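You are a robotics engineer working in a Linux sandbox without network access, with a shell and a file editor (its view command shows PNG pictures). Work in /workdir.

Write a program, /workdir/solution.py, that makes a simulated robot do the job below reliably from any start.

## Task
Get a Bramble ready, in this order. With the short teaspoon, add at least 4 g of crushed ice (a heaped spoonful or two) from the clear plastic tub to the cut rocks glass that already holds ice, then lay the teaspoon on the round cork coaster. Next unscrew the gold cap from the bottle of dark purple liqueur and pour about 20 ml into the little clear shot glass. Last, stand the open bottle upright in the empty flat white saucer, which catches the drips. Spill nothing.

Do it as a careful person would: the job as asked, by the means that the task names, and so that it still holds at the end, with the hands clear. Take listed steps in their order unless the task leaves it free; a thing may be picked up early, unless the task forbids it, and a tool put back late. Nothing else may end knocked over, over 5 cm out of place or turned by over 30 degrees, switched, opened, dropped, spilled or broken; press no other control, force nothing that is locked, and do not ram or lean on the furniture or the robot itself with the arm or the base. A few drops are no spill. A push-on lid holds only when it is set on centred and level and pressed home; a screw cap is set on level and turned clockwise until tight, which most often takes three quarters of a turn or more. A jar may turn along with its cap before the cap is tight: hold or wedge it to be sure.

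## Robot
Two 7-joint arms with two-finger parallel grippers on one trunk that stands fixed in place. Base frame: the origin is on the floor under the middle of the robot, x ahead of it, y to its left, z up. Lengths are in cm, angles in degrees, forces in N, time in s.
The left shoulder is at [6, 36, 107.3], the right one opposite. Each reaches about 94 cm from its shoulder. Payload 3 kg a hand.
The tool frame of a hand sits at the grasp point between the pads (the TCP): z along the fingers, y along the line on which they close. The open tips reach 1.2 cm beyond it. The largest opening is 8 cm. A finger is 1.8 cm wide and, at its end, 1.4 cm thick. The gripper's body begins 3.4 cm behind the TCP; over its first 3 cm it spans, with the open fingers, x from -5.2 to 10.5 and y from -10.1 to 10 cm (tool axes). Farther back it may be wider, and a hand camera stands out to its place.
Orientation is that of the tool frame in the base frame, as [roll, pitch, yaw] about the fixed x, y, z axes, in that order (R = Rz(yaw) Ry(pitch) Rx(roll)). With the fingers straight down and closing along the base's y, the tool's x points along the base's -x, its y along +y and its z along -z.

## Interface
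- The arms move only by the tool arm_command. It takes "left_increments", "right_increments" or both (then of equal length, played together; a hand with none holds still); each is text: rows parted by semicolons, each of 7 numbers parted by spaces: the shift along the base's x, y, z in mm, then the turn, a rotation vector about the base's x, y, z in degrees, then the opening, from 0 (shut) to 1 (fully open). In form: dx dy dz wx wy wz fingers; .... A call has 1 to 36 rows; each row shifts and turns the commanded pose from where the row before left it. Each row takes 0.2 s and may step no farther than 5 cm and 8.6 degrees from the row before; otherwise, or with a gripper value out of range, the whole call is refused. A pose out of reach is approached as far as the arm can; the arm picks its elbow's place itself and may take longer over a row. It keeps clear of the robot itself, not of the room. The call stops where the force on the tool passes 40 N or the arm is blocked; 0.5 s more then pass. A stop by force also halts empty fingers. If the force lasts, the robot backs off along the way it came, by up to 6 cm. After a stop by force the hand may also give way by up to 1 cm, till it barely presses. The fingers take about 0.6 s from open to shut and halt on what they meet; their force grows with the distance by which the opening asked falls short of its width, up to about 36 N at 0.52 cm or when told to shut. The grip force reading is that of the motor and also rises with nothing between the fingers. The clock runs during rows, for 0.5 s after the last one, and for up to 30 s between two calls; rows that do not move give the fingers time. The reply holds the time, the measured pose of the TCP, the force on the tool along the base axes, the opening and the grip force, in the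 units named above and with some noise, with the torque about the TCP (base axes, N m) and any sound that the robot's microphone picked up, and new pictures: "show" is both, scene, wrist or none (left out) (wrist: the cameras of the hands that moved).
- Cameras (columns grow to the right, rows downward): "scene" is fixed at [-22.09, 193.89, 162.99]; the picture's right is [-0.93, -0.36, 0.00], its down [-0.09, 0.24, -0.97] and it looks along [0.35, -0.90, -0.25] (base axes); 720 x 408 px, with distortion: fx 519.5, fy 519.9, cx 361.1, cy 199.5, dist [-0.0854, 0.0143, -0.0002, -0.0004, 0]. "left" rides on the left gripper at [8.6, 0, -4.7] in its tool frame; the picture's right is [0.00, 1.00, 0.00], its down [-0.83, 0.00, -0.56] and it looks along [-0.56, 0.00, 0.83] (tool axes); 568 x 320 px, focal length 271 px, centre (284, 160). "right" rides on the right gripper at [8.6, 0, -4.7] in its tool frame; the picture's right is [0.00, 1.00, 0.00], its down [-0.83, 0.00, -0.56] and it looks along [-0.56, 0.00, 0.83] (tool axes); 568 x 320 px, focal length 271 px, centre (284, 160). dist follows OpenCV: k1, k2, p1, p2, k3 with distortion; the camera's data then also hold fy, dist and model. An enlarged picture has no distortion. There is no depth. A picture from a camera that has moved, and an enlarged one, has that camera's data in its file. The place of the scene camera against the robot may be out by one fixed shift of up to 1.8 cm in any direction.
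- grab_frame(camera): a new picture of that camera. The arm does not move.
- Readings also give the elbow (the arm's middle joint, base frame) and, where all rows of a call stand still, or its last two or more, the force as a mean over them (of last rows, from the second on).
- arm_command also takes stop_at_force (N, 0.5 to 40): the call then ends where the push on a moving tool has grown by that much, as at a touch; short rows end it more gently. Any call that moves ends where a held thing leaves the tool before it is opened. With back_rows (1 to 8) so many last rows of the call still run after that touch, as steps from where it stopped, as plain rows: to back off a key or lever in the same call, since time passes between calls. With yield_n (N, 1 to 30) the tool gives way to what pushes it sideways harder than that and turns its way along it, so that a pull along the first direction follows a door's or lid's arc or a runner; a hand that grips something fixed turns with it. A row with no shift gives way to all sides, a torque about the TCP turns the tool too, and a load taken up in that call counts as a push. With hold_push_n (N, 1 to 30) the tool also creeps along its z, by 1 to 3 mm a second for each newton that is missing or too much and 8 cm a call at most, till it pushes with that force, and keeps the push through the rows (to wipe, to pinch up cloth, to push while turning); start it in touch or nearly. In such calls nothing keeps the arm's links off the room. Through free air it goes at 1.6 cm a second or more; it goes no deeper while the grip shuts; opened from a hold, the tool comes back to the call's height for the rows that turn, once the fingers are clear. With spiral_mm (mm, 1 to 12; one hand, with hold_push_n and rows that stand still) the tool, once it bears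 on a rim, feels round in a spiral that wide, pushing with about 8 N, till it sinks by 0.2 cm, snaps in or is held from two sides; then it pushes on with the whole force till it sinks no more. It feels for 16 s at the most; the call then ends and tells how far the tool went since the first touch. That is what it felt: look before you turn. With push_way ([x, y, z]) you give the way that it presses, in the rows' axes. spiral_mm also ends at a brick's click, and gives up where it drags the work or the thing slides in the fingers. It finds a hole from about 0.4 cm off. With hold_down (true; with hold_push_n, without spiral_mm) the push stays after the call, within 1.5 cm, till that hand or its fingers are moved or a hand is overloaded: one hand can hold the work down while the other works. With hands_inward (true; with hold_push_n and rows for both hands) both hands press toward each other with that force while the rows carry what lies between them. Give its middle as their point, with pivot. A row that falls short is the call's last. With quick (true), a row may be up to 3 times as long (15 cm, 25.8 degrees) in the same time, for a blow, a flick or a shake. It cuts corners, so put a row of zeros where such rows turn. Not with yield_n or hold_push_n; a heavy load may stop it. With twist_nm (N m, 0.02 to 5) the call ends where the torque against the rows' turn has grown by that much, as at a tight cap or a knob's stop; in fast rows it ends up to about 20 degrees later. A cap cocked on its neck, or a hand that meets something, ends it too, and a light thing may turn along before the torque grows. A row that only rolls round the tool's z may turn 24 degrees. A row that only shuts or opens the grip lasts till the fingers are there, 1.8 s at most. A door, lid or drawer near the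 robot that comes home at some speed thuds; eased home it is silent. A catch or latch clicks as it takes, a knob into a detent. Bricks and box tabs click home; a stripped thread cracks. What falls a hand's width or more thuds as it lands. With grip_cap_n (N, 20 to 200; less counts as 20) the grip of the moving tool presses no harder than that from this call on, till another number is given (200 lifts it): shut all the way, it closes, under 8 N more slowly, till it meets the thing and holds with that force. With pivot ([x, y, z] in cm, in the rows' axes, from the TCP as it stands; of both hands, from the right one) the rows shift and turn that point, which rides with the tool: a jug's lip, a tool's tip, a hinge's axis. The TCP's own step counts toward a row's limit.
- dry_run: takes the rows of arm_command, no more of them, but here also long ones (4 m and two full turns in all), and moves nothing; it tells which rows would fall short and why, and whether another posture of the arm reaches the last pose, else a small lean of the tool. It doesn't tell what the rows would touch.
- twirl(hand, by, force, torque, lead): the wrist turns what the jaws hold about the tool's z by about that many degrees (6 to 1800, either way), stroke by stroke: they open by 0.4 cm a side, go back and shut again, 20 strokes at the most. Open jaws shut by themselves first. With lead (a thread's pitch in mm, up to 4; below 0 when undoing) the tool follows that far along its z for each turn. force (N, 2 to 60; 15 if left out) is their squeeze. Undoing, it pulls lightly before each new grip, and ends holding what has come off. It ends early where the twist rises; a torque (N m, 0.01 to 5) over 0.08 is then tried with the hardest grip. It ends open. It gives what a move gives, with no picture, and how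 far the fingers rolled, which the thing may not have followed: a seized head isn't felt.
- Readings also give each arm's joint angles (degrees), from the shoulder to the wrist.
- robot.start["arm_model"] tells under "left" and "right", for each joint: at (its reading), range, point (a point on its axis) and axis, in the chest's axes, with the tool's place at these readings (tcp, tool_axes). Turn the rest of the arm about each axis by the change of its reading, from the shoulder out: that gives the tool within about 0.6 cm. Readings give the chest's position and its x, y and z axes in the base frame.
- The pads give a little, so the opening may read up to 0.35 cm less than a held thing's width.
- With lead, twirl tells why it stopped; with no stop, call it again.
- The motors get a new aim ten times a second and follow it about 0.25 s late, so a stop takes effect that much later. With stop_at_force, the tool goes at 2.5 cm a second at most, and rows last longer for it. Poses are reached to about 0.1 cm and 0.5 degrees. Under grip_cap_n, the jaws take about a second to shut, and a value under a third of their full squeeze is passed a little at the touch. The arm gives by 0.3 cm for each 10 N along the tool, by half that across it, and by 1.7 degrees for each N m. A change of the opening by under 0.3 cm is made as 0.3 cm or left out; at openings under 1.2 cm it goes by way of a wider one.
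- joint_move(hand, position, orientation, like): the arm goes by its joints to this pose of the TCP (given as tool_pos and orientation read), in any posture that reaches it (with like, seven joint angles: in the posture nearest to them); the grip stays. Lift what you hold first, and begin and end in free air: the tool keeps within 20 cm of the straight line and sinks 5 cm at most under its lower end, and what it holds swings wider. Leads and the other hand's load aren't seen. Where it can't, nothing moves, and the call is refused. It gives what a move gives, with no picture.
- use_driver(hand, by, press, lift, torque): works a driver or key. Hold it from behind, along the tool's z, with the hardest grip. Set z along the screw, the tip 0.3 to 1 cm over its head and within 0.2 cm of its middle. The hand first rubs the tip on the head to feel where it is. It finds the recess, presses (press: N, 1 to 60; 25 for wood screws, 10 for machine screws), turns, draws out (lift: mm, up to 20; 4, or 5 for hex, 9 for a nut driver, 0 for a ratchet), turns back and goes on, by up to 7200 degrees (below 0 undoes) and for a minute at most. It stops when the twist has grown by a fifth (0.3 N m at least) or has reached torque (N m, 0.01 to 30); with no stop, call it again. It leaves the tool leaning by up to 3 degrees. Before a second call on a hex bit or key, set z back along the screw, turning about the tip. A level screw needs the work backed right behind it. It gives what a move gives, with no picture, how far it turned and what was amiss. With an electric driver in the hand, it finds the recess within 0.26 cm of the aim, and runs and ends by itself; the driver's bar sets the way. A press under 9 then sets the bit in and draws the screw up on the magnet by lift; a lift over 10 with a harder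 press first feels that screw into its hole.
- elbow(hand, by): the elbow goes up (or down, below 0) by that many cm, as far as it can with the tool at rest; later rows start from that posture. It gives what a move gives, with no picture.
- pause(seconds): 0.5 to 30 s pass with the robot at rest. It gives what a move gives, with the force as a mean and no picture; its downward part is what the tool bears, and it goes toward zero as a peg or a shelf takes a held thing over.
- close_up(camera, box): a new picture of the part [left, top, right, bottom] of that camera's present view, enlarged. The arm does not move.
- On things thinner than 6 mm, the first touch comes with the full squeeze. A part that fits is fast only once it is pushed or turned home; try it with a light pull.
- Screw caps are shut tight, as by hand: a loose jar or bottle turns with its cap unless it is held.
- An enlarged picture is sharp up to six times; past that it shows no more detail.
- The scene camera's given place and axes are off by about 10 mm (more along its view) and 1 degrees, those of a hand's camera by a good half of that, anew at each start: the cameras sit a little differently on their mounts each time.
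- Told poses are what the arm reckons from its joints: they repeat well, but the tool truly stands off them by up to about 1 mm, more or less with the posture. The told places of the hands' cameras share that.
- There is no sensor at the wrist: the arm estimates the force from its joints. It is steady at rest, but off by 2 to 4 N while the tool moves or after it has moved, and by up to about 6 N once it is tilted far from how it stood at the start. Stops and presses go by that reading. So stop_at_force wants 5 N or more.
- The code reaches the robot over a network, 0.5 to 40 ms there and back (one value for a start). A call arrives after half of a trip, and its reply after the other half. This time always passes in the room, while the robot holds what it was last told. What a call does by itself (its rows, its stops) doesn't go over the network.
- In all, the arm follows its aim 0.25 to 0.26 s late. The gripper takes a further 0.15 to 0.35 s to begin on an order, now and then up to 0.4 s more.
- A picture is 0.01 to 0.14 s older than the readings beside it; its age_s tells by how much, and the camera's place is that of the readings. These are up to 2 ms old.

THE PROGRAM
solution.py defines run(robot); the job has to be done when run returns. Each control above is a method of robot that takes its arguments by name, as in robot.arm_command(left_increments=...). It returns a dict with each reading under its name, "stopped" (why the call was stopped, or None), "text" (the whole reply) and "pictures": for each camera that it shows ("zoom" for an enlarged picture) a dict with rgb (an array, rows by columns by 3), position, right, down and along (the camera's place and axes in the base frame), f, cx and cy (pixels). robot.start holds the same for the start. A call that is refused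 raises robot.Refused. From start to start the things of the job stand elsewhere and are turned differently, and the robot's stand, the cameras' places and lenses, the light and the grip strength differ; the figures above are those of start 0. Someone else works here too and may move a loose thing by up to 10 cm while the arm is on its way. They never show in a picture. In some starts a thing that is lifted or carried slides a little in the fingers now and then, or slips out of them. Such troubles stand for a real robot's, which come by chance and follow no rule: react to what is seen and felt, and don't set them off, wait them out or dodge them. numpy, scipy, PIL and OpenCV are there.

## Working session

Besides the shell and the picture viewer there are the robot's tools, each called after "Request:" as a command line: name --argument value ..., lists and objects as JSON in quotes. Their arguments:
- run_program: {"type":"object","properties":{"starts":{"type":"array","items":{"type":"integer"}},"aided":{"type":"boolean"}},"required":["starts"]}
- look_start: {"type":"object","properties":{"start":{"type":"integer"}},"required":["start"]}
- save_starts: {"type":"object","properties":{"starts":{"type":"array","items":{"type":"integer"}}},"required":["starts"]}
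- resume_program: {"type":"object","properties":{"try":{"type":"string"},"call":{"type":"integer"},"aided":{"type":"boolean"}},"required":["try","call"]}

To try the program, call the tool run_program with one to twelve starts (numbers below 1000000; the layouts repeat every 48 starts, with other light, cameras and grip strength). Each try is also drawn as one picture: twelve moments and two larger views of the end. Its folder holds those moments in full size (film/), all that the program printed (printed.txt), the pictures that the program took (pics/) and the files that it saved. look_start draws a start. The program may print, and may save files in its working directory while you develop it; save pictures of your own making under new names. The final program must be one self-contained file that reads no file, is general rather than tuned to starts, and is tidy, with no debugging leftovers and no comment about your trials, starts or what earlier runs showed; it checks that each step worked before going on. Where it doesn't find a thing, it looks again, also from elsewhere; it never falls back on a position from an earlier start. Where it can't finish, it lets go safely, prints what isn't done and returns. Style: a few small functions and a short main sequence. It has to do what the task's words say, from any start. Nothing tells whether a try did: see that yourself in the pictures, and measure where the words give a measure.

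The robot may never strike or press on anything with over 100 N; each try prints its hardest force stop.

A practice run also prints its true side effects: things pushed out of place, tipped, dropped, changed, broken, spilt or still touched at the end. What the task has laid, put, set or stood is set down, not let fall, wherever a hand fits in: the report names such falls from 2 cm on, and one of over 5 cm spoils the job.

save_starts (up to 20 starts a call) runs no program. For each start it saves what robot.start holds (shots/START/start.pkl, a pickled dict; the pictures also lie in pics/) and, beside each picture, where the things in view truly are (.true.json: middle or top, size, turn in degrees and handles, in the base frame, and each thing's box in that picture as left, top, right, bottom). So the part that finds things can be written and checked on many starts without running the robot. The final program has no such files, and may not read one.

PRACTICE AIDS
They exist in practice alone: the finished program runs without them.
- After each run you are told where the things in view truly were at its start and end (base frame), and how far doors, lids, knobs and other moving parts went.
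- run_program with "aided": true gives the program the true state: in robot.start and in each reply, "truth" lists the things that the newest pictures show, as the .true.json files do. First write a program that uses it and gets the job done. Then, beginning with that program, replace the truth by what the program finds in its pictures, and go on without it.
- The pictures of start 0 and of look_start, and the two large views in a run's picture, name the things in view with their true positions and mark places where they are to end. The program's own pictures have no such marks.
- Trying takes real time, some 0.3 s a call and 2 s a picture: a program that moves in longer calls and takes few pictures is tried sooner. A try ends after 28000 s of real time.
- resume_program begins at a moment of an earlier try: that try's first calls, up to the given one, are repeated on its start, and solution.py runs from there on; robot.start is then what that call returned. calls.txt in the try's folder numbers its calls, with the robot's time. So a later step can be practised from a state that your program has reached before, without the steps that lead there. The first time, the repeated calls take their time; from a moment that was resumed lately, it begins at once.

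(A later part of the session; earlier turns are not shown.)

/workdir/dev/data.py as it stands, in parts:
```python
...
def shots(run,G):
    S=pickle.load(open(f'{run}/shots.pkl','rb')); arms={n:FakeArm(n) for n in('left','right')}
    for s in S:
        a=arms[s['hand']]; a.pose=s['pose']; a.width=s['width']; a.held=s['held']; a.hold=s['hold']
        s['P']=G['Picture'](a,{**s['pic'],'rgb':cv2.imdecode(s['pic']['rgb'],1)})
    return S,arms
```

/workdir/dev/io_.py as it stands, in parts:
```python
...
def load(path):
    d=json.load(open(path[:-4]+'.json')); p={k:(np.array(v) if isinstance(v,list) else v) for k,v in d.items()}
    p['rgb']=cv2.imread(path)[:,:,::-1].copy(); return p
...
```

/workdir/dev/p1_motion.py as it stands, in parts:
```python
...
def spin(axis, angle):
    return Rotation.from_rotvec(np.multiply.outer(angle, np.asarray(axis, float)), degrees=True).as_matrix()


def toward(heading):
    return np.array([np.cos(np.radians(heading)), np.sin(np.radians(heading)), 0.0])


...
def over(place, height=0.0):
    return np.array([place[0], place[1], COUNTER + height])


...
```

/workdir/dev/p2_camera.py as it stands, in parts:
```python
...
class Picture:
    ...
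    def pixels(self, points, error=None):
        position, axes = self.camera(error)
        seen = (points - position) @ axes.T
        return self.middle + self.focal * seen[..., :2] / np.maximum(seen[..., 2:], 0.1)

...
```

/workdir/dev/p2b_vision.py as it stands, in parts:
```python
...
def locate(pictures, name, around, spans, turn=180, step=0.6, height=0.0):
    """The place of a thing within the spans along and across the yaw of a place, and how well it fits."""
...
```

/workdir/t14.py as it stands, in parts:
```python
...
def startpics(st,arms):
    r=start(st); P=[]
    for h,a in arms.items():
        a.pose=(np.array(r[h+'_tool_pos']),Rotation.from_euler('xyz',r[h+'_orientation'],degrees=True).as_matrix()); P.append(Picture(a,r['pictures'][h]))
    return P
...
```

```bash
cd /workdir && cat dev/p3_job.py
```

```text
# ---------------------------------------------------------------- picking and placing

def approach(arm, name, paths_for, dislike=0.0, skip=(), looks=1, gently=False):
    """Follow the best path to a thing through its first poses and look from each, as it may be moved.

    Returns the path's index and the path, fitted to where the thing is now.
    """
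    confirmed = False
    for _ in range(5):
        expected = arm.bar.places[name]
        index = (arm.glide if gently else arm.reach)(paths_for(expected), dislike, skip)
        path = paths_for(expected)[index]
        for stage in range(looks):
            if stage:
                arm.follow([path[stage]], pace=2.0)
            seen, place = glance(arm, name), arm.bar.places[name]
            if not (seen or confirmed) or apart(place, expected) > 1.2 or swing(place[2], expected[2]) > 6:
                break
            path = paths_for(place)[index]
        else:
            return index, path
        if stage:
            arm.follow(path[stage - 1::-1], pace=2.0)
        confirmed = not seen and apart(find(arm.bar, name), expected) < 1.2
    raise Setback(f"the {name} does not stay in one place")


def close_on(arm, name, widths):
    arm.grip(0.0)
    if not widths[0] < arm.read("width") < widths[1]:
        arm.grip(min(1.0, widths[1] / 8 + 0.2))
        raise Setback(f"the fingers missed the {name}")


def set_down(arm, pose, opening):
    """Lower the load to this pose of the tool, feel for the touch, and let go."""
    arm.follow([raised(pose, 1.0)], pace=2.0)
    for force in (5, 8, 12):
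        rows = int((arm.pose[0][2] - pose[0][2] + 0.7) / 0.12) + 1
        if not arm.play([(0, 0, -1.2, 0, 0, 0)] * rows, stop_at_force=force) or arm.pose[0][2] < pose[0][2] + 0.35:
            break
    else:
        raise Setback(f"something is in the way of the {arm.held}")
    position, axes = arm.load_pose
    arm.bar.places[arm.held] = (position[0], position[1], bearing(axes[:, 0]))
    arm.held = None
    arm.grip(opening)


def put_aside(arm, poses, dislike, opening):
    """Put the load down at the easiest of these poses of the tool."""
    set_down(arm, poses[arm.reach([[raised(pose, 12), pose] for pose in poses], dislike)], opening)
    arm.rise()


# ---------------------------------------------------------------- the ice

BOWL = np.array([4.65, 0.0, 1.2])

# Holds on the teaspoon: how far from its middle toward the bowl, the hand's turn and lean, and a cost.
WORKING_HOLDS = [(along, 0, lean, abs(along + 2.3) / 3 + abs(lean - 36) / 40) for along in (-2.3, -1.5, -3.2) for lean in (36, 25)]
SHIFTING_HOLDS = [(along, turn, lean, cost + abs(lean - 15) / 100) for along, cost in ((1.0, 3), (-2.3, 3), (-5, 3.3), (4.65, 3.6))
                  for turn in (0, 180) for lean in (-10, 0, 15, 30, 40)]

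# A stroke through the ice: the bowl's advance, its height over the ice and its pitch.
STROKE = [(-3.5, 2.5, 40), (-1.5, -0.2, 40), (0, -1.0, 33), (0.6, -0.4, 25), (0.6, 2.0, 20)]


def spoon_grasp(place, hold):
    along, turn, lean, _ = hold
    return over(place, 1.4 + abs(lean) / 130) + along * toward(place[2]), tool_axes(place[2] + turn, lean)


def bowl_at(arm, point, heading, pitch):
    return arm.carrying(point, spin(UP, heading) @ spin((0, 1, 0), pitch), BOWL)


def roomy_places(bar, near):
    """Places for the teaspoon at which its handle can be taken for scooping, the nearest first."""
    places = []
    for spot, yaw in product(bar.free_spots(near, 30, 2.5), near[2] + np.arange(0, 360, 20)):
        place, ends = (*spot[:2], yaw), [spot + side * 7 * toward(yaw) for side in (-1, 1)]
        spoon = np.array([(*point, 1.5) for point in np.linspace(*ends, 7)])
        hand = placed(HAND_BALLS, *spoon_grasp(place, WORKING_HOLDS[0]))
        if (min(bar.along_and_depth(end)[1] for end in ends) > 2.5 and gaps(spoon, bar.blocks()).min() > 1.5
                and gaps(hand, bar.blocks()).min() > 2.2):
            places.append(place)
    return places


def take_spoon(arm):
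    """Take the teaspoon by its handle; where the hand has no room for that, first lay it elsewhere."""
    holds = WORKING_HOLDS + SHIFTING_HOLDS

    def grasps(place):
        return [[raised(pose, 13), raised(pose, 5), pose] for pose in (spoon_grasp(place, hold) for hold in holds)]

    for _ in range(3):
        arm.grip(0.6)
        index, (*_, grasp) = approach(arm, "teaspoon", grasps, [hold[3] for hold in holds], skip=["teaspoon"], looks=2)
        place, by_bowl = arm.bar.places["teaspoon"], holds[index][0] > 3
        arm.grip(0.6 if by_bowl else 0.35)
        arm.follow([grasp], pace=0.5, stop_at_force=10)
        close_on(arm, "teaspoon", (2.2, 3.2) if by_bowl else (0.15, 1.3))
        arm.note_load("teaspoon", over(place), spin(UP, place[2]))
        arm.follow([raised(grasp, 13)], pace=2.0)
        check_spoon(arm)
        if index < len(WORKING_HOLDS):
            return
        places = roomy_places(arm.bar, place)
        put_aside(arm, [arm.carrying(over(p), spin(UP, p[2])) for p in places],
                  [apart(p, place) / 30 + swing(p[2], place[2]) / 400 for p in places], 0.6 if by_bowl else 0.35)
    raise Setback("there is no room to take the teaspoon's handle")


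def scoop(arm, sites):
    """Fill the spoon at the best of the sites: points on the ice, in the tub's own axes."""
    options = list(product(sites, (0, 180), (0, -20, 20)))

    def strokes(tub):
        paths = []
        for site, way, slant in options:
            point, heading = over(tub) + spin(UP, tub[2]) @ site, tub[2] + way + slant
            lifted = over(point + 0.6 * toward(heading), 13)
            paths.append([bowl_at(arm, over(point - 3.5 * toward(heading), 18), heading, 10),
                          bowl_at(arm, over(point - 3.5 * toward(heading), 13), heading, 40)]
                         + [bowl_at(arm, point + s * toward(heading) + z * UP, heading, pitch) for s, z, pitch in STROKE]
                         + [bowl_at(arm, lifted - 2 * UP, heading, 20), bowl_at(arm, lifted, heading, 0)])
        return paths

    index, path = approach(arm, "tub", strokes, [-site[2] / 2 + abs(slant) / 100 for site, _, slant in options], looks=2)
    arm.follow(path[2:3], pace=2.0)
    arm.follow(path[3:-2], pace=0.5, stop_at_force=15)
    arm.follow(path[-2:], pace=1.0)
    return options[index][0]


def tip_into_glass(arm):
    turns = list(product(range(-240, 241, 30), range(-60, 61, 20)))
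    position, axes = arm.load_pose

    def tips(glass):
        halfway, heading = over((position + axes @ BOWL + over(glass)) / 2, 13.5), bearing(axes[:, 0])
        return [[bowl_at(arm, halfway, heading + before / 2, 0)]
                + [bowl_at(arm, over(glass, height), heading + before + during * pitch / 78, pitch)
                   for height, pitch in ((13.5, 0), (12.7, 40), (12.7, 78))] for before, during in turns]

    _, path = approach(arm, "rocks glass", tips, np.abs(turns).sum(1) / 900, gently=True)
    load = spoon_load(arm)
    arm.follow(path[1:], pace=1.5)
    arm.act("pause", seconds=0.7)
    arm.follow(path[2:0:-1])
    return load - spoon_load(arm)


def add_ice(bar):
    arm = bar.arm_for("teaspoon", bar.places["tub"])
    if not arm.held:
        arm.other.park()
        bar.ice_sites = ice_sites(arm)
        take_spoon(arm)
    for _ in range(5):
        taken = scoop(arm, bar.ice_sites)
        bar.ice_sites = [site - UP * (apart(site, taken) < 2.5) for site in bar.ice_sites]
        bar.ice_added += tip_into_glass(arm)
        if bar.ice_added >= 7:
            return
        check_spoon(arm)
    raise Setback("the spoon brings up too little ice")


def lay_spoon(bar):
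    arm = bar.arm_for("teaspoon", bar.places["tub"])
    if not arm.held:
        take_spoon(arm)
    check_spoon(arm)

    def landings(coaster):
        poses = [arm.carrying(over(coaster, 0.5) - 0.6 * toward(h), spin(UP, h)) for h in range(0, 360, 20)]
        return [[raised(pose, 13), raised(pose, 4), pose] for pose in poses]

    _, (above, _, landing) = approach(arm, "coaster", landings, skip=["coaster"], looks=2)
    set_down(arm, landing, 0.35)
    arm.follow([above])
    if apart(find(bar, "teaspoon", arm), find(bar, "coaster", arm)) > 2.5:
        raise Setback("the teaspoon is not on the coaster")
    arm.park()


# ---------------------------------------------------------------- the liqueur

LIP = np.array([0.0, 0.0, 22.3])
CARRY_HEIGHT = 11.5


def bottle_arm(bar):
    """The arm that holds the bottle; it takes the bottle first if it has to."""
    arm = bar.arm_for("bottle", np.add(bar.places.get("bottle", 0), bar.places["saucer"]) / 2)
    if not arm.held:
        take_bottle(arm)
    return arm


def upright(arm, point, heading):
    return arm.carrying(point, spin(UP, heading))


def take_bottle(arm):
    """Take the bottle round its body, from the side."""
    options = list(product(range(0, 360, 15), (9.3, 10.5)))

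    def grasps(place):
        poses = [(over(place, height) - 0.3 * toward(h), tool_axes(h, 88)) for h, height in options]
        return [[(p - back * toward(h) + up * UP, axes) for back, up in ((9, 9), (7, 4), (5, 0), (2.5, 0), (0, 0))]
                for (p, axes), (h, _) in zip(poses, options)]

    arm.other.park()
    arm.grip(1.0)
    index, path = approach(arm, "bottle", grasps, [(height - 9.3) / 4 for _, height in options], skip=["bottle"], looks=4)
    arm.follow(path[-1:], pace=0.5, stop_at_force=12)
    close_on(arm, "bottle", (5.4, 6.3))
    place = arm.bar.places["bottle"]
    arm.note_load("bottle", over(place), spin(UP, options[index][0]))
    check_bottle(arm)


def carry_bottle(arm, spots, dislike, skip=()):
    """Carry the bottle upright to above the easiest of these spots; returns the tool's pose down there."""
    position, axes = arm.load_pose
    heading, paths, costs = bearing(axes[:, 0]), [], []
    for (spot, cost), height, turn, early in product(zip(spots, dislike), (3.5, 7.5, CARRY_HEIGHT), range(-160, 161, 20), (0, 0.6)):
        paths.append([upright(arm, over(position, height), heading + early * turn),
                      upright(arm, over(spot, height), heading + turn), upright(arm, over(spot, 0.5), heading + turn)])
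        costs.append(cost + height / 30 + abs(turn) / 400 + early / 3)
    return raised(paths[arm.glide(paths, costs, skip)][2], -0.5)


def uncap(bar):
    if bar.uncapped:
        return
    holder = bottle_arm(bar)
    helper = holder.other
    here = holder.load_pose[0]
    spots = [spot for spot in bar.free_spots(here, 60, 5) if apart(spot, helper.shoulder) < 64]
    spots = sorted(spots, key=lambda spot: apart(spot, here))[:30:3]
    spots.append(over((holder.shoulder + helper.shoulder) / 2 + (45, 0, 0)))
    station = carry_bottle(holder, spots, [*np.linspace(0, 0.6, len(spots) - 1), 3])
    holder.follow([raised(station, 0.4)], pace=1.5)
    check_bottle(holder)

    def twists(top):
        return [[(top + 9 * UP, tool_axes(h, 0)), (top - 0.5 * UP, tool_axes(h, 0))] for h in range(0, 360, 30)]

    helper.grip(0.7)
    top = holder.load_pose[0] + 22.6 * UP
    others = holder.balls()[0, :-len(LOAD_BALLS["bottle"])]
    index = helper.reach(twists(top), others=others)
    top = find_cap(helper)
    helper.follow(twists(top)[index][:1])
    helper.follow(twists(top)[index][1:], pace=0.5, stop_at_force=10)
    for _ in range(3):
        outcome = helper.act("twirl", hand=helper.name, by=-720, force=30, torque=1.5, lead=-3)
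        if 2.5 < helper.read("width") < 3.25:
            break
    else:
        raise Setback(f"the cap does not come off: {outcome}")
    helper.opening = 0.0
    helper.note_load("cap", helper.pose[0] - 1.5 * UP, spin(UP, bearing(helper.pose[1][:, 0])))
    helper.follow([raised(helper.pose, 4)], pace=0.6, stop_at_force=12)
    bar.uncapped = True


def put_cap_away(bar):
    arm = next((arm for arm in bar.arms if arm.held == "cap"), None)
    if arm:
        spots = [s for s in bar.free_spots(arm.pose[0], 45, 4) if apart(s, bar.places["shot glass"]) > 12]
        options = list(product(spots, ((180, 0), (120, 0), (240, 0), (0, 20))))
        put_aside(arm, [(over(spot, 1.5 + lean / 40), tool_axes(bearing(spot - arm.shoulder) + turn, lean)) for spot, (turn, lean) in options],
                  [(apart(spot, arm.shoulder) + apart(spot, arm.pose[0]) + lean) / 40 for spot, (_, lean) in options], 0.6)
        arm.park()


def pouring_pose(arm, glass, way, tilt, lift=0.0):
    """The tool's pose for a way to pour: the neck's heading, the hand's turn from it, and spare height."""
    heading, turn, spare = way
    sine, cosine = np.sin(np.radians(tilt)), np.cos(np.radians(tilt))
    lip = over(glass, max(8.4, 2.4 + 22.3 * cosine + 3 * sine) + spare + lift) - toward(heading) * (1 + max(0, 60 - tilt) / 5)
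    return arm.carrying(lip, spin(toward(heading + 90), tilt) @ spin(UP, heading + turn), LIP)


def plan_pour(holder, glass):
    """A way to pour for which the other hand's camera can see the glass: the way, its path and that view."""
    watcher, centre = holder.other, over(glass, 3.5)
    position, axes = holder.load_pose
    ways = list(product(range(0, 360, 15), range(-45, 46, 15), (0, 1.5)))
    paths = [[upright(holder, over(position, CARRY_HEIGHT), bearing(axes[:, 0]))]
             + [pouring_pose(holder, glass, way, tilt, lift) for tilt, lift in ((0, 9), (30, 5), (60, 1), (75, 0), (95, 0))]
             for way in ways]
    across = bearing(watcher.shoulder - holder.shoulder)
    dislike = np.array([abs(turn) / 100 + lift / 4 + swing(heading, across) / 250 for heading, turn, lift in ways])
    for plan in holder.straight_way(paths, dislike):
        heading, others = ways[plan[0]][0], holder.balls(plan[1][-3:]).reshape(-1, 4)
        views = [view for view in product((22, 30, 42), range(0, 360, 15), (15, 25, 35))
                 if swing(view[1], heading) > 50 and clear_sight(watcher, view_pose(centre, *view), centre, "shot glass", others[:6])]
        awkward = [abs(swing(way, heading) - 100) / 100 + distance / 60 + down / 60 for distance, way, down in views]
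        look = watcher.plan([[view_pose(centre, *view)] for view in views], awkward, others=others)
        if look:
            return ways[plan[0]], paths[plan[0]], view_pose(centre, *views[look[0]])
    raise Setback("there is no room to pour")


def pour(bar):
    holder = bottle_arm(bar)
    watcher = holder.other
    glass = find(bar, "shot glass")
    watcher.park()
    way, path, view = plan_pour(holder, glass)
    holder.follow(path[:4] + [pouring_pose(holder, glass, way, 70)], pace=2.0)
    watcher.reach([[view]])
    check_bottle(holder)
    trickle(holder, watcher, glass, way)
    holder.follow([pouring_pose(holder, glass, way, 70)], pace=2.0)
    watcher.park()
    holder.follow(path[3:0:-1], pace=2.0)


def stand_bottle(bar):
    holder = bottle_arm(bar)
    for _ in range(4):
        saucer = bar.places["saucer"]
        landing = carry_bottle(holder, [saucer], [0], skip=["saucer"])
        moved = over(find(bar, "saucer")) - over(saucer)
        if np.linalg.norm(moved) < 1.5:
            break
        holder.other.park()
    check_bottle(holder)
    holder.follow([(holder.pose[0] + moved, landing[1])], pace=2.0)
    set_down(holder, (landing[0] + moved + 0.6 * UP, landing[1]), 1.0)
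    position, axes = holder.pose
    holder.follow([(position - 6 * toward(bearing(axes[:, 2])), axes)], pace=1.5)
    holder.follow([raised((position - 8 * toward(bearing(axes[:, 2])), axes), 8)])
    if apart(find(bar, "bottle", holder), find(bar, "saucer", holder.other)) > 2.5:
        raise Setback("the bottle is not in the saucer")
    for arm in bar.arms:
        arm.park()


# ---------------------------------------------------------------- the job

def recover(bar):
    """After a setback: clear the empty hands away, and look for whatever has slipped out of them."""
    lost = []
    for arm in bar.arms:
        if arm.held and arm.read("width") < 0.15:
            position, axes = arm.load_pose
            bar.places[arm.held] = (position[0], position[1], bearing(axes[:, 0]))
            lost.append(arm.held)
            arm.held = None
        if not arm.held:
            arm.rise()
    for name in lost:
        find(bar, name)


def persist(bar, step):
    """Try a step a few times; returns whether it was done."""
    for attempt in range(4):
        try:
            if attempt:
                recover(bar)
            step(bar)
            return True
        except Setback as setback:
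            print(f"Setback: {setback}.")
    return False


STEPS = [survey, add_ice, lay_spoon, uncap, put_cap_away, pour, stand_bottle]
```

```bash
cd /workdir && cat dev/trace.py dev/stub.py dev/stub_vision.py dev/devrun.py; cat dev/mock.py; cat mockall.sh
```

```text
import time as _time, traceback as _tb
VERBOSE=[True]
np.set_printoptions(precision=1,suppress=True,linewidth=200)
_plan=Arm.plan; _strain=Arm.strain; _LOG=[]
def _ease(self,q,blocks,others):
    balls = self.balls(q); body = balls[:, :6 + len(HAND_BALLS)]
    room = gaps(balls, blocks).min(1); floor=(body[..., 2] - body[..., 3]).min(1) - COUNTER
    d=np.linalg.norm(balls[:,:,None,:3]-others[:,:3],axis=-1)-balls[...,3:]-others[:,3]
    play = np.minimum(q - self.linkage.low, self.linkage.high - q).min(1)
    j = self.linkage.forward(q)[3]
    return np.stack([room,floor,d.min((1,2)),play,10*np.sqrt(np.abs(np.linalg.eigvalsh(j @ j.transpose(0, 2, 1))[:, 0]))],1)
def _strain2(self,q,blocks,others):
    r=_strain(self,q,blocks,others); _LOG.append((q,blocks,others,r)); return r
def _plan2(self,paths,*a,**k):
    _LOG.clear(); t=_time.process_time(); r=_plan(self,paths,*a,**k)
    who=[f.name for f in _tb.extract_stack() if f.name not in('reach','glide','straight_way','approach','_plan2')][-1]
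    if VERBOSE[0] and (who!='rise' or r is None):
        if r is None:
            print('  plan FAILED',who,self.name,len(paths),self.read('joint angles'))
            for q,b,o,x in _LOG[-4:]:
                e=_ease(self,q,b,o); print('     n',len(q),'finite',np.isfinite(x).sum(),'bad',(e<[.3,.3,.96,3.6,.36]).sum(0),'e.g.',q[0],e[0])
        else:
            e=_ease(self,r[1],*_LOG[-1][1:3])
            print('  plan',who,self.name,'%d/%d'%(r[0],len(paths)),'end',paths[r[0]][-1][0],'q',r[1][-1].round(),'ease',e.min(0),'cpu %.1f'%(_time.process_time()-t))
    return r
Arm.plan=_plan2; Arm.strain=_strain2

_can=Arm.can_follow
def _can2(self,path):
    r=_can(self,path)
    if not r and VERBOSE[0]: print('  DRY RUN says no:',self.bar.robot.dry_run(**self.increments(self.legs(path)))['text'][:300])
    return r
Arm.can_follow=_can2


import json as _json, pickle as _pickle
NAMES={'teaspoon':'teaspoon','ice tub':'tub','cut rocks glass':'rocks glass','spare coaster':'coaster','blackberry liqueur bottle':'bottle','shot glass':'shot glass','lemon slice dish':'saucer','lid':'cap'}
TRUTH={}; SEEN=set(); TAG=['']; SHOTS=[]
class Spy:
    def __init__(s,robot):
        s.robot=robot; s.start=robot.start; s.Refused=robot.Refused; s.note(robot.start); s.last=robot.start
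    def note(s,r):
        SEEN.clear()
        for t in r.get('truth',[]):
            n=NAMES.get(t['name'])
            if n:
                old=TRUTH.get(n); SEEN.add(n)
                held=[a for a in BAR[0].arms if a.held==n] if BAR else []
                if old and not held and apart(old['centre'],t['centre'])>.6 and n!='cap': print('  ** MOVED',n,old['centre'],'->',t['centre'],t['yaw'],t['tilt'],'t',s.last.get('time'),'hands',s.last['left_tool_pos'],s.last['right_tool_pos'],'last picture',SHOTS and (SHOTS[-1]['time'],SHOTS[-1]['pose'][0]))
                TRUTH[n]=t
    def __getattr__(s,name):
        def call(**k):
            r=getattr(s.robot,name)(**k)
            if 'time' in r: s.last=r
            s.note(r)
            if r.get('stopped') and 'as much as was asked' not in r['stopped']: print('  stop:',name,r['stopped'][:200],'t',r['time'])
            for key in r:
                if 'sound' in key or 'heard' in key: print('  SOUND',r[key])
            if name in('grab_frame','close_up'):
                pic=list(r['pictures'].values())[0]; a=[a for a in BAR[0].arms if a.name==k['camera']][0]
                who=[f.name for f in _tb.extract_stack()][-6:-2]
                SHOTS.append(dict(pic={**pic,'rgb':cv2.imencode('.png',pic['rgb'])[1]},kind=name,hand=a.name,pose=a.pose,width=float(a.read('width')),held=a.held,hold=a.hold,other=(a.other.pose,a.other.held,a.other.hold),tag=TAG[0],who=who,truth=dict(TRUTH),seen=set(SEEN),places=dict(BAR[0].places),edge=BAR[0].edge,time=s.last['time'],error=a.camera_error.copy()))
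            return r
        return call
BAR=[]; DRIFT={}
def true_place(n):
    t=TRUTH[n]; return (t['centre'][0],t['centre'][1],t['yaw'] if n in('tub','teaspoon') else 0)
def dump():
    _pickle.dump(SHOTS,open('shots.pkl','wb'))


def survey(bar):
    t=true_place('tub'); h=(t[2]%180)-90
    bar.places={'tub':t}; bar.edge=(*(over(t)-24*toward(h))[:2],h); bar.fence(-40,82)
    bar.clutter.append(('unknown',(*bar.spot(0,20)[:2],h),(20,200,0,23)))
    for arm,views in zip(bar.arms,(((28,-35),(10,0),(-8,35)),((28,35),(48,0),(68,-35)))):
        for along,turn in views:
            TAG[0]='survey'
            options=list(product((0,-15,15),(42,54,68),(62,50,40)))
            try:
                arm.reach([[view_pose(bar.spot(along,14),d,h+turn+e,down)] for e,d,down in options],[abs(e)/30+d/25-down/30 for e,d,down in options]); snapshot(arm)
            except Setback as e: print('no view',along,e)
        arm.park()
    bar.clutter.pop()
    bar.places={n:true_place(n) for n in TRUTH if n!='cap'}; print(bar.places)
def glance(arm,name):
    TAG[0]='glance '+name; snapshot(arm)
    if name not in SEEN: print('  not seen',name); return False
    arm.bar.places[name]=true_place(name); return True
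def find(bar,name,arm=None):
    if arm and glance(arm,name): return bar.places[name]
    point,heading=over(bar.places[name],SHAPES[name][3]/2),None
    free=sorted((a for a in bar.arms if not a.held),key=lambda a:apart(a.shoulder,point))
    for arm,distances in zip(free*3,[(28,38,52),(45,60),(35,50)]):
        with suppress(Setback):
            heading=look_at(arm,point,name,distances,avoid=heading)
            if glance(arm,name): return bar.places[name]
    raise Setback(f"the {name} is not to be found")
def ice_sites(arm):
    bar=arm.bar; tub=bar.places['tub']; TAG[0]='relief'
    look_at(arm,over(tub,4),'tub',distances=(26,32),downs=(80,70))
    A=close_up(arm,over(tub,5),11); p,R=arm.pose
    arm.follow([(p+5*R[:,1],R)]); B=close_up(arm,over(tub,5),11)
    tub=bar.places['tub']=true_place('tub')
    zs=np.arange(1,8,.2); S=[]
    for z in zs:
        a,b=[np.nan_to_num(P.sample(grid(over(tub,z),toward(tub[2]),toward(tub[2]+90),(8,5.5),.1)).mean(2)) for P in(A,B)]
        a,b=[x-cv2.GaussianBlur(x,(0,0),4) for x in(a,b)]
        m=lambda x:cv2.GaussianBlur(x,(0,0),7)
        S.append(m(a*b)/np.sqrt(m(a*a)*m(b*b)+1))
    H=zs[np.array(S).argmax(0)]
    print('relief',H[10:-9:10,55])
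    H=H-(np.percentile(H[10:-10,15:-15],8)-1.4)
    return [np.array([x,y,np.median(H[80+10*x-10:80+10*x+11,55+10*y-8:55+10*y+9])]) for x in(-4,-3,-2,0,2,3,4) for y in(-2,0,2)]
def drift(arm):
    if arm.held in SEEN:
        t=TRUTH[arm.held]; p,A=arm.load_pose; e=A.T@(np.array(t['centre'])-p-A@[0,0,SHAPES[arm.held][3]/2])
        print('  in hand',arm.held,'off',e,'tilt %.0f (thought %.0f)'%(t['tilt'],np.degrees(np.arccos(min(1,A[2,2])))),'yaw %.0f (%.0f)'%(t['yaw'],bearing(A[:,0])),'w',arm.read('width'),'t',arm.bar.reading['time'])
        return e
def check_spoon(arm):
    TAG[0]='check spoon'; snapshot(arm); e=drift(arm)
    if e is not None and np.linalg.norm(e)>.4: p,A=arm.load_pose; arm.note_load('teaspoon',p+A@e,A)
def check_bottle(arm):
    TAG[0]='check bottle'; snapshot(arm); drift(arm)
_L=[0]
def spoon_load(arm):
    TAG[0]='load'; _L[0]^=1
    if not _L[0]: snapshot(arm); drift(arm)
    return 4*_L[0]
def find_cap(arm):
    TAG[0]='cap'; snapshot(arm); drift(arm.other)
    return np.array(TRUTH['cap']['centre'])+UP
def trickle(holder,watcher,glass,way):
    TAG[0]='lip'; snapshot(watcher); drift(holder)
    if apart(true_place('shot glass'),glass)>1: raise Setback('glass moved')
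    TAG[0]='level'
    holder.follow([pouring_pose(holder,glass,way,80)],pace=1); tilt=80; last=0
    ref=close_up(watcher,over(glass,5),6.5); h=bearing(ref.camera()[0]-over(glass))
    z=np.arange(1,5.5,.04); W=np.array([[over(glass,zz)+(1.8+.108*zz)*toward(h+t) for t in range(-66,67,2)] for zz in z])
    before=ref.sample(W).mean(2)
    def ml():
        r=np.log((close_up(watcher,over(glass,5),6.5).sample(W).mean(2)+5)/(before+5))
        d=np.clip(r[6:]-r[:-6],-.3,.3).mean(1); k=d.argmax(); dep=max(0,z[k+3]-1.55); wet=(r<-.35).mean()
        return wet,d[k],(np.pi*dep*(1.6+.065*dep)**2 if d[k]>.08 and wet>.02 else 0)
    def step(a,b):
        p,q=[pouring_pose(holder,glass,way,t) for t in(a,b)]
        if holder.play([np.r_[10*(q[0]-p[0]),Rotation.from_matrix(q[1]@p[1].T).as_rotvec(degrees=True)]]): raise Setback('stopped')
    log=[]
    for k in range(70):
        wet,d,v=ml()
        if wet>.003: log.append('%.1f:%.2f/%.2f/%.1f'%(tilt,wet,d,v))
        if v+(v-last)*.7>19: break
        d=.5 if wet<.003 else .2 if v-last<1.5 else 0
        step(tilt,tilt+d); tilt+=d; last=v
    step(tilt,tilt-5); holder.act('pause',seconds=1); print('pour',*log,'final',ml()); drift(holder)


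def run(robot):
    robot=Spy(robot); bar=Bar(robot); BAR.append(bar); VERBOSE[0]=False
    try:
        for step in STEPS:
            print('==',step.__name__,bar.reading['time'],'real %.0f'%(_time.time()-T0))
            if not persist(bar,step): print('GAVE UP'); break
        print('== end',bar.reading['time'],'real %.0f'%(_time.time()-T0))
    except Exception as e:
        print('FAILED',repr(e),[f'{f.name}:{f.lineno}' for f in _tb.extract_tb(e.__traceback__)])
    dump()
T0=_time.time()
"""kinematic mock: python3 dev/mock.py starts..."""
import sys,time,traceback; sys.path.insert(0,'/workdir/dev')
import numpy as np
from scipy.spatial.transform import Rotation
from io_ import things,start
NAMES={'teaspoon':'teaspoon','ice tub':'tub','cut rocks glass':'rocks glass','spare coaster':'coaster','blackberry liqueur bottle':'bottle','shot glass':'shot glass','lemon slice dish':'saucer'}
def build(s):
    G={}
    exec(open('/workdir/dev/p1_motion.py').read(),G)
    exec(open('/workdir/dev/p2_camera.py').read(),G)
    T=things(s)
    exec(open('/workdir/dev/trace.py').read(),G); G['VERBOSE'][0]=V
    def survey(bar):
        G['BAR']=bar
        bar.places={v:(*T[k]['centre'][:2],T[k]['yaw'] if v in('tub','teaspoon') else 0) for k,v in NAMES.items()}
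        t=bar.places['tub']; h=(t[2]%180)-90
        bar.edge=(*(G['over'](t)-24*G['toward'](h))[:2],h); al=[bar.along_and_depth(q)[0] for q in bar.places.values()]; bar.fence(min(al)-25,max(78,max(a+G['SHAPES'][n][0] for a,n in zip(al,bar.places))+1))
    G['survey']=survey
    G['find']=lambda bar,name,arm=None: bar.places[name]
    G['glance']=lambda arm,name: True
    G['check_bottle']=lambda arm:None
    G['ice_sites']=lambda arm:[np.array([x,y,z]) for x,y,z in[(-4,0,5.2),(-4,-2,5.0),(-4,2,4.6),(-2.5,0,4.4)]]
    G['check_spoon']=lambda arm:None
    L=[0]
    def sl(arm): L[0]^=1; return 4*L[0]
    G['spoon_load']=sl
    G['find_cap']=lambda arm: arm.other.load_pose[0]+22.6*G['UP']
    G['trickle']=lambda holder,watcher,glass,way: (print('   way',way,holder.read('joint angles').round(),watcher.read('joint angles').round()) if V else 0, holder.follow([G['pouring_pose'](holder,glass,way,90)]))
    exec(compile(open('/workdir/dev/p3_job.py').read(),'/workdir/dev/p3_job.py','exec'),G)
    def run(robot):
        bar=G['Bar'](robot)
        for st in G['STEPS']: st(bar)
    G['run']=run
    return G
class Robot:
    class Refused(Exception): pass
    def __init__(s,k,G):
        s.start=start(k); s.G=G; s.r={a:b for a,b in s.start.items() if a!='pictures'}; s.r['stopped']=None
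        s.L={h:G['Linkage'](s.start,h) for h in('left','right')}
    def set(s,h,q):
        p,R,_,_=s.L[h].forward(q[None]); s.r=dict(s.r)
        s.r[h+'_joint angles']=q; s.r[h+'_tool_pos']=p[0]; s.r[h+'_orientation']=Rotation.from_matrix(R[0]).as_euler('xyz',degrees=True)
    def arm_command(s,left_increments=None,right_increments=None,**kw):
        h='left' if left_increments else 'right'
        rows=np.array([[float(v) for v in r.split()] for r in (left_increments or right_increments).split(';')])
        p=np.array(s.r[h+'_tool_pos']); R=Rotation.from_euler('xyz',s.r[h+'_orientation'],degrees=True).as_matrix(); q=np.array(s.r[h+'_joint angles'])[None]
        for r in rows:
            assert np.linalg.norm(r[:3])<=50 and np.linalg.norm(r[3:6])<=8.6
            p=p+r[:3]/10; R=Rotation.from_rotvec(r[3:6],degrees=True).as_matrix()@R
            q,ok=s.L[h].solve(q,p[None],R[None],3,7)
        s.set(h,q[0]); o=rows[-1][6]; w=s.r[h+'_width']
        if o>0: s.r[h+'_width']=8*o
        elif w>7.9: s.r[h+'_width']=5.8
        elif abs(w-4.8)<.01: s.r[h+'_width']=2.7
        elif abs(w-2.8)<.01: s.r[h+'_width']=.6
        s.r['time']+=.5+.2*len(rows); return s.r
    def dry_run(s,left_increments=None,right_increments=None):
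        h='left' if left_increments else 'right'
        rows=np.array([[float(v) for v in r.split()] for r in (left_increments or right_increments).split(';')])
        p=np.array(s.r[h+'_tool_pos']); R=Rotation.from_euler('xyz',s.r[h+'_orientation'],degrees=True).as_matrix(); q=np.array(s.r[h+'_joint angles'])[None]
        for k,r in enumerate(rows):
            n=int(max(np.linalg.norm(r[:3])/25,np.linalg.norm(r[3:6])/6))+1
            for _ in range(n):
                p=p+r[:3]/10/n; R=Rotation.from_rotvec(r[3:6]/n,degrees=True).as_matrix()@R
                q,ok=s.L[h].solve(q,p[None],R[None],3,7)
                if not ok[0]: return {h+' hand would fall short':'row %d'%k,'text':'row %d'%k}
        return {}
    def joint_move(s,hand,position,orientation,like):
        s.set(hand,np.array(like)); s.r['time']+=2.5; return s.r
    def pause(s,seconds): return s.r
    def twirl(s,hand,**kw): s.r=dict(s.r); s.r[hand+'_width']=2.98; s.r['time']+=33; return s.r
V='-v' in sys.argv
if __name__=='__main__':
    import io,contextlib
    for k in [int(a) for a in sys.argv[1:] if a!='-v']:
        G=build(k); r=Robot(k,G); t=time.time(); buf=io.StringIO()
        try:
            with contextlib.redirect_stdout(sys.stdout if V else buf): G['run'](r)
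            print(k,'ok',round(r.r['time']),'cpu %.0f'%(time.time()-t),flush=True)
        except Exception as e:
            tb=traceback.extract_tb(e.__traceback__)
            print(k,'FAIL',repr(e),[f'{f.name}:{f.lineno}' for f in tb[2:]],flush=True)
export OMP_NUM_THREADS=1 OPENBLAS_NUM_THREADS=1
python3 dev/mock.py $@ $(seq 0 15) > /tmp/ma.txt & python3 dev/mock.py $@ $(seq 16 31) > /tmp/mb.txt; wait; cat /tmp/ma.txt /tmp/mb.txt > /tmp/mall.txt; grep -E "^[0-9]+ (ok|FAIL)" /tmp/mall.txt
```

```bash
cd /workdir && cat dev/data.py dev/io_.py; cat t10.py t14.py t15.py; cat t32.py; cat dev/e8.py; ls runs; ls runs/016_start*/ | head -40
```

```text
import pickle,cv2,numpy as np,glob,sys,types
def lib(*parts):
    g={}
    exec(compile(''.join(open(f'/workdir/dev/{p}.py').read() for p in parts),'lib','exec'),g); return g
class FakeArm:
    def __init__(s,name): s.name=name; s.camera_error=np.zeros(6); s.held=None; s.hold=None
    def read(s,what): return s.width
def shots(run,G):
    S=pickle.load(open(f'{run}/shots.pkl','rb')); arms={n:FakeArm(n) for n in('left','right')}
    for s in S:
        a=arms[s['hand']]; a.pose=s['pose']; a.width=s['width']; a.held=s['held']; a.hold=s['hold']
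        s['P']=G['Picture'](a,{**s['pic'],'rgb':cv2.imdecode(s['pic']['rgb'],1)})
    return S,arms
import json,cv2,numpy as np,glob,pickle
def load(path):
    d=json.load(open(path[:-4]+'.json')); p={k:(np.array(v) if isinstance(v,list) else v) for k,v in d.items()}
    p['rgb']=cv2.imread(path)[:,:,::-1].copy(); return p
def project(pic, P):
    d = np.asarray(P, float) - pic['position']
    z = d @ pic['along']
    return np.stack([pic['cx'] + pic['f']*(d@pic['right'])/z, pic['cy'] + pic['f']*(d@pic['down'])/z], -1)
def things(s):
    th={}
    for c in ['scene','left','right']:
        for t in json.load(open(f'/workdir/shots/{s}/pics/000_{c}.true.json'))['things']: th[t['name']]=t
    return th
def start(s): return pickle.load(open(f'/workdir/shots/{s}/start.pkl','rb'))
# per-view local fits around the truth -> camera errors from the true places
import sys,time; sys.path.insert(0,'dev')
from data import *; from mont import mont
G=lib('p1_motion','p2_camera','p2b_vision'); globals().update(G); np.set_printoptions(precision=2,suppress=True,linewidth=200)
def tp(s,n):
    t=s['truth'][n]; return (t['centre'][0],t['centre'][1],t['yaw'] if n in ("tub","teaspoon") else 0)
def draw(im,P,n,pl,col,h=0,k=1):
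    eye=P.camera()[0]; A=spin(UP,pl[2] if n in ("tub","teaspoon") else bearing(eye-over(pl)))
    for x,y in P.pixels(over(pl,h)+OUTLINES[n][:3].T@A.T):
        if np.isfinite(x) and abs(x)<2e3 and abs(y)<2e3: cv2.circle(im,(int((x+.5)*k),int((y+.5)*k)),1,col,-1)
if __name__=='__main__':
  ERR={}
  for st in (1,3,4,8,12,13,21,26):
    S,arms=shots(f'runs/016_start{st}',G)
    for h in arms:
        obs=[]
        for s in S:
            if s['hand']!=h or s['tag']=='level': continue
            for n in ('tub','coaster','saucer','shot glass'):
                if n in s['seen'] and n in s['truth']:
                    P=s['P']; pl=tp(s,n); z=OUTLINES[n][2,0]; px=P.pixels(over(pl,z))
                    if not(20<px[0]<548 and 20<px[1]<250) or np.linalg.norm(over(pl)-P.camera()[0])>65: continue
                    q,sc=locate([P],n,pl,(2,2),0,.5)
                    if sc>.5: obs.append((P,over(pl,z),P.pixels(over(q,z)),n))
        f=lambda e:np.concatenate([P.pixels(X,e)-px for P,X,px,n in obs])
        e=least_squares(f,np.zeros(6),loss='soft_l1',f_scale=.5).x; r=f(e).reshape(-1,2); ERR[st,h]=e
        print(st,h,len(obs),e,'before %.2f after %.2f'%(np.median(abs(f(0*e))),np.median(abs(r))),{n:np.round([x for x,o in zip(r,obs) if o[3]==n] or [[0,0]],3).mean(0).round(1).tolist() for n in('tub','coaster','saucer','shot glass')})
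  pickle.dump(ERR,open('v/err.pkl','wb'))
from t10 import *
from io_ import start
import types
def startpics(st,arms):
    r=start(st); P=[]
    for h,a in arms.items():
        a.pose=(np.array(r[h+'_tool_pos']),Rotation.from_euler('xyz',r[h+'_orientation'],degrees=True).as_matrix()); P.append(Picture(a,r['pictures'][h]))
    return P
if __name__=='__main__':
  ERR=pickle.load(open('v/err.pkl','rb')); CAL={}
  for st in (1,3,4,8,12,13,21,26):
    S,arms=shots(f'runs/016_start{st}',G); V=[s for s in S if s['tag']=='survey']; P=[s['P'] for s in V]+startpics(st,arms); e=V[0]['edge']; out=[]; t=time.time()
    c=over(e)+25*toward(e[2]-90)+17*toward(e[2]); mid=(*c[:2],e[2])
    pl={n:locate(P,n,mid,(17,60),step=.9)[0] for n in('coaster','saucer','bottle','shot glass')}; pl['tub']=locate(P,'tub',tp(V[0],'tub'),(3,3),10,.9)[0]
    calibrate(types.SimpleNamespace(arms=list(arms.values())),P,[(n,q,0) if n!='bottle' else ('cap',q,20.6) for n,q in pl.items()])
    print(st,*[f"{h} {a.camera_error} vs {ERR[st,h]}" for h,a in arms.items()])
    for h in arms: CAL[st,h]=arms[h].camera_error
    for n in [n for n in SHAPES if n!='cap']:
        q,sc=locate(P,n,mid,(17,60),step=.8) if n!='tub' else locate(P,n,pl[n],(2,2),10); d=np.subtract(q,tp(V[-1],n))
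        out.append('%s %.2f%s %.2f'%(n[:4],np.hypot(*d[:2]),'/%.0f'%swing(d[2],0) if n in ("tub","teaspoon") else '',sc))
    print('   ',*out,'%.1fs'%(time.time()-t),sep=' | ')
  pickle.dump(CAL,open('v/cal.pkl','wb'))
from t14 import *
CAL=pickle.load(open('v/cal.pkl','rb')); rows={}
for st in (1,3,4,8,12,13,21,26):
    S,arms=shots(f'runs/016_start{st}',G)
    for h in arms: arms[h].camera_error=CAL[st,h]
    for s in S:
        if s['tag'].startswith('glance'):
            n=s['tag'][7:]; pl=tp(s,n); h=max(0,s['truth'][n]['foot_top_z'][0]-90); h=.6 if n=='teaspoon' and s['truth'][n]['centre'][2]>91 else .5 if n=='bottle' and h>.2 else 0
            t=time.time(); q,sc=locate([s['P']],n,pl,(12,12),180 if n=='teaspoon' else 30,.6,h); d=np.subtract(q,pl); t=time.time()-t
            rows.setdefault(n,[]).append('%d:%.1f%s(%.2f)'%(st,np.hypot(*d[:2]),'/%.0f'%swing(d[2],0) if n in ("tub","teaspoon") else '',sc))
for n in rows: print(n,*rows[n])
from t14 import *
CAL=pickle.load(open('v/cal.pkl','rb')); D=[]
z=np.arange(0.4,5.4,.04); TH=np.arange(-80,81,2)
for run,st in (('013_start0',0),('016_start3',3),('016_start8',8),('016_start12',12),('016_start21',21)):
  S,arms=shots(f'runs/{run}',G)
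  for h in arms: arms[h].camera_error=CAL.get((st,h),np.zeros(6))
  D.append([s for s in S if s['tag']=='level'])
for dr,tau,pc in ((0,.28,22),(0,.28,12),(.15,.28,12),(.15,.2,12),(0,.2,12),(.15,.2,18)):
  o=[]
  for L in D:
   R=[]
   for off in ((0,0),(.3,0),(-.3,0),(0,.3),(0,-.3)):
    ref=L[0]['P']; g=np.add(tp(L[0],'shot glass')[:2],off); h=bearing(ref.camera()[0]-over(g))
    W=over(g)+z[:,None,None]*UP+(1.8+dr+.108*z)[:,None,None]*np.array([toward(h+t) for t in TH])
    lg=lambda P:np.log(P.sample(W).mean(2)+10)-np.log(np.median(P.rgb)+10)
    before=lg(ref); out=[]
    for s in L[-2:]:
        d=before-lg(s['P']); cs=np.cumsum(np.clip(d,0,2*tau)-tau,0); gain=cs-np.minimum.accumulate(cs); top=gain.argmax(0)
        bot=np.where(np.arange(len(z))[:,None]<=top,cs,9e9).argmin(0); ok=(gain.max(0)>4*tau)&(z[bot]<2.3)
        dep=np.percentile((top-bot)[ok],pc)*.04 if ok.sum()>40 else 0
        out.append(np.pi*dep*(1.6+.065*dep)**2)
    R.append(out)
   R=np.array(R); o.append('%.1f-%.1f %.1f-%.1f'%(R[:,0].min(),R[:,0].max(),R[:,1].min(),R[:,1].max()))
  print(dr,tau,pc,*o,sep=' | ')

import pickle
def run(robot):
    st=dict(pickle.load(open('/workdir/shots/0/start.pkl','rb'))); now=robot.start
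    class R:
        start=st; Refused=robot.Refused
        def __getattr__(s,n): return getattr(robot,n)
    bar=Bar(R()); bar.reading=robot.pause(seconds=.5); arm=bar.arms[0]
    bar.places={'tub':(72,25,90),'rocks glass':(71.7,3.7,0),'bottle':(56.8,-30.1,0)}
    g=(61.2,-12.6,0)
    for h,d in ():
        try:
            arm.reach([[view_pose(over(g,3.5),30,h,d)]]); close_up(arm,over(g,3),4.5)
        except Setback as e: print(e)
    paths=[[(over(g,16),tool_axes(h,0)),(over(g,4.6),tool_axes(h,0))] for h in range(0,360,15)]
    i=arm.reach(paths); arm.follow(paths[i][1:],pace=1.5); arm.grip(0); print(arm.read('width'))
    arm.follow([raised(arm.pose,13),(np.array([50,5,118.]),arm.pose[1])],pace=2)
    A=arm.pose[1]
    paths=[[(np.array([50,5,125.]),A),(np.array([50,5,125.]),spin(toward(h),60)@A),(np.array([50,5,125.]),spin(toward(h),125)@A)] for h in range(0,360,15)]
    i=next(arm.straight_way(paths))[0]; arm.follow(paths[i]); arm.act('pause',seconds=4); snapshot(arm)
003_start0
004_start0
005_start0
006_start0
007_start0
008_start0
009_start0
010_start0
011_start0
012_start0
013_start0
013_start1
014_start0
015_start0
016_start1
016_start12
016_start13
016_start21
016_start26
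016_start3
016_start4
016_start8
017_start4
runs/016_start1/:
calls.txt
film
film.png
pics
printed.txt
shots.pkl
solution.py

runs/016_start12/:
calls.txt
film
film.png
pics
printed.txt
shots.pkl
solution.py

runs/016_start13/:
calls.txt
film
film.png
pics
printed.txt
shots.pkl
solution.py

runs/016_start21/:
calls.txt
film
film.png
pics
printed.txt
shots.pkl
solution.py

runs/016_start26/:
calls.txt
film
film.png
```

```bash
cd /workdir && cat mont.py; cat > t36.py <<'EOF'
from t14 import *
CAL=pickle.load(open('v/cal.pkl','rb')); ims=[]
for st in (1,3,4,8,12,13,21,26):
    S,arms=shots(f'runs/016_start{st}',G); V=[s for s in S if s['tag']=='survey']; P=[s['P'] for s in V]; P0=startpics(st,arms); 
    t=time.time()
    tub,sc=locate(P0,'tub',(62,0,0),(30,66),step=1.2)
    h=tub[2]+90; h=h if toward(h)@over(tub)*1>0 and toward(h)[0]>0 else h+180
    h=(h+180)%360-180
    e0=(*(over(tub)-23.5*toward(h))[:2],h)
    e,se=locate(P0,'counter',e0,(7,0),turn=20,step=.8)
    for a in arms: arms[a].camera_error=CAL[st,a]
    e2,se2=locate(P0+P,'counter',e,(3,0),turn=5,step=.5)
    sp=lambda a,d:over(e2)+a*toward(e2[2]-90)+d*toward(e2[2])
    b,sb=locate(P,'lemon board',(*sp(83,13)[:2],e2[2]),(5,14),turn=8,step=.6)
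    print(st,np.array(tub),'%.2f'%sc,np.array(e),'%.2f'%se,np.array(e2),'%.2f'%se2,'board',[(over(b)-over(e2))@toward(e2[2]+k) for k in(-90,0)],b[2]-e2[2],'%.2f'%sb,'%.1fs'%(time.time()-t))
    p=P[-1]; im=p.rgb.copy()
    for x,y in p.pixels(over(b)+OUTLINES['lemon board'][:3].T@spin(UP,b[2]).T):
        if abs(x)<2e3 and abs(y)<2e3: cv2.circle(im,(int(x),int(y)),2,(255,0,0),-1)
    ims.append(im)
cv2.imwrite('v/board.png',np.vstack([np.hstack(ims[i:i+2]) for i in range(0,8,2)])[:,:,::-1])
EOF
python3 t36.py
```

```text
import cv2,numpy as np,sys
def mont(files,cols,out,scale=1):
    ims=[cv2.imread(f) if isinstance(f,str) else f for f in files]
    h=max(i.shape[0] for i in ims);w=max(i.shape[1] for i in ims)
    rows=(len(ims)+cols-1)//cols
    M=np.zeros((rows*h,cols*w,3),np.uint8)
    for k,i in enumerate(ims):
        M[k//cols*h:k//cols*h+i.shape[0],k%cols*w:k%cols*w+i.shape[1]]=i
    if scale!=1: M=cv2.resize(M,None,fx=scale,fy=scale,interpolation=cv2.INTER_AREA if scale<1 else cv2.INTER_CUBIC)
    cv2.imwrite(out,M)
if __name__=='__main__':
    mont(sys.argv[4:],int(sys.argv[2]),sys.argv[1],float(sys.argv[3]))
1 [ 66.67  29.47 -91.01] 0.79 [42.64 29.89  0.17] 0.56 [43.91 29.89  0.34] 0.63 board [np.float64(84.53333333333333), np.float64(11.466666666666686)] 4.090909004211426 0.74 5.1s
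3 [ 66.4   25.73 -88.76] 0.46 [42.28 25.21  1.33] 0.35 [44.06 25.25  0.19] 0.56 board [np.float64(85.66666666666667), np.float64(11.66666666666667)] 3.1818181143866644 0.77 4.6s
4 [ 72.53  24.93 -91.01] 0.50 [47.61 25.37  0.36] 0.43 [49.11 25.38 -0.04] 0.61 board [np.float64(87.73333333333333), np.float64(12.400000000000007)] 2.2727272245619035 0.79 4.3s
8 [ 65.87 -37.07  44.94] 0.52 [ 48.64 -19.8  -45.51] 0.32 [ 49.07 -20.24 -44.83] 0.62 board [np.float64(87.93333333333332), np.float64(12.199999999999974)] 1.818181779649521 0.75 4.3s
12 [ 75.47  29.73 -92.13] 0.47 [55.   30.5  -1.13] 0.36 [54.23 30.51  0.01] 0.62 board [np.float64(88.13333333333333), np.float64(12.466666666666654)] 1.8181817796495225 0.79 4.5s
13 [71.6  30.4  89.89] 0.75 [48.72 30.44  0.07] 0.62 [48.83 30.44  0.18] 0.60 board [np.float64(84.66666666666666), np.float64(11.600000000000003)] 1.8181817796495228 0.75 3.9s
21 [65.6  21.47 91.01] 0.61 [43.08 21.07  1.56] 0.39 [43.86 21.09  0.31] 0.60 board [np.float64(80.4), np.float64(11.600000000000012)] 4.545454449123806 0.74 4.2s
26 [ 72.13  25.07 -92.13] 0.69 [49.   25.93 -0.59] 0.64 [48.95 25.93  0.15] 0.61 board [np.float64(85.33333333333333), np.float64(11.666666666666668)] 4.545454449123806 0.75 3.6s
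```

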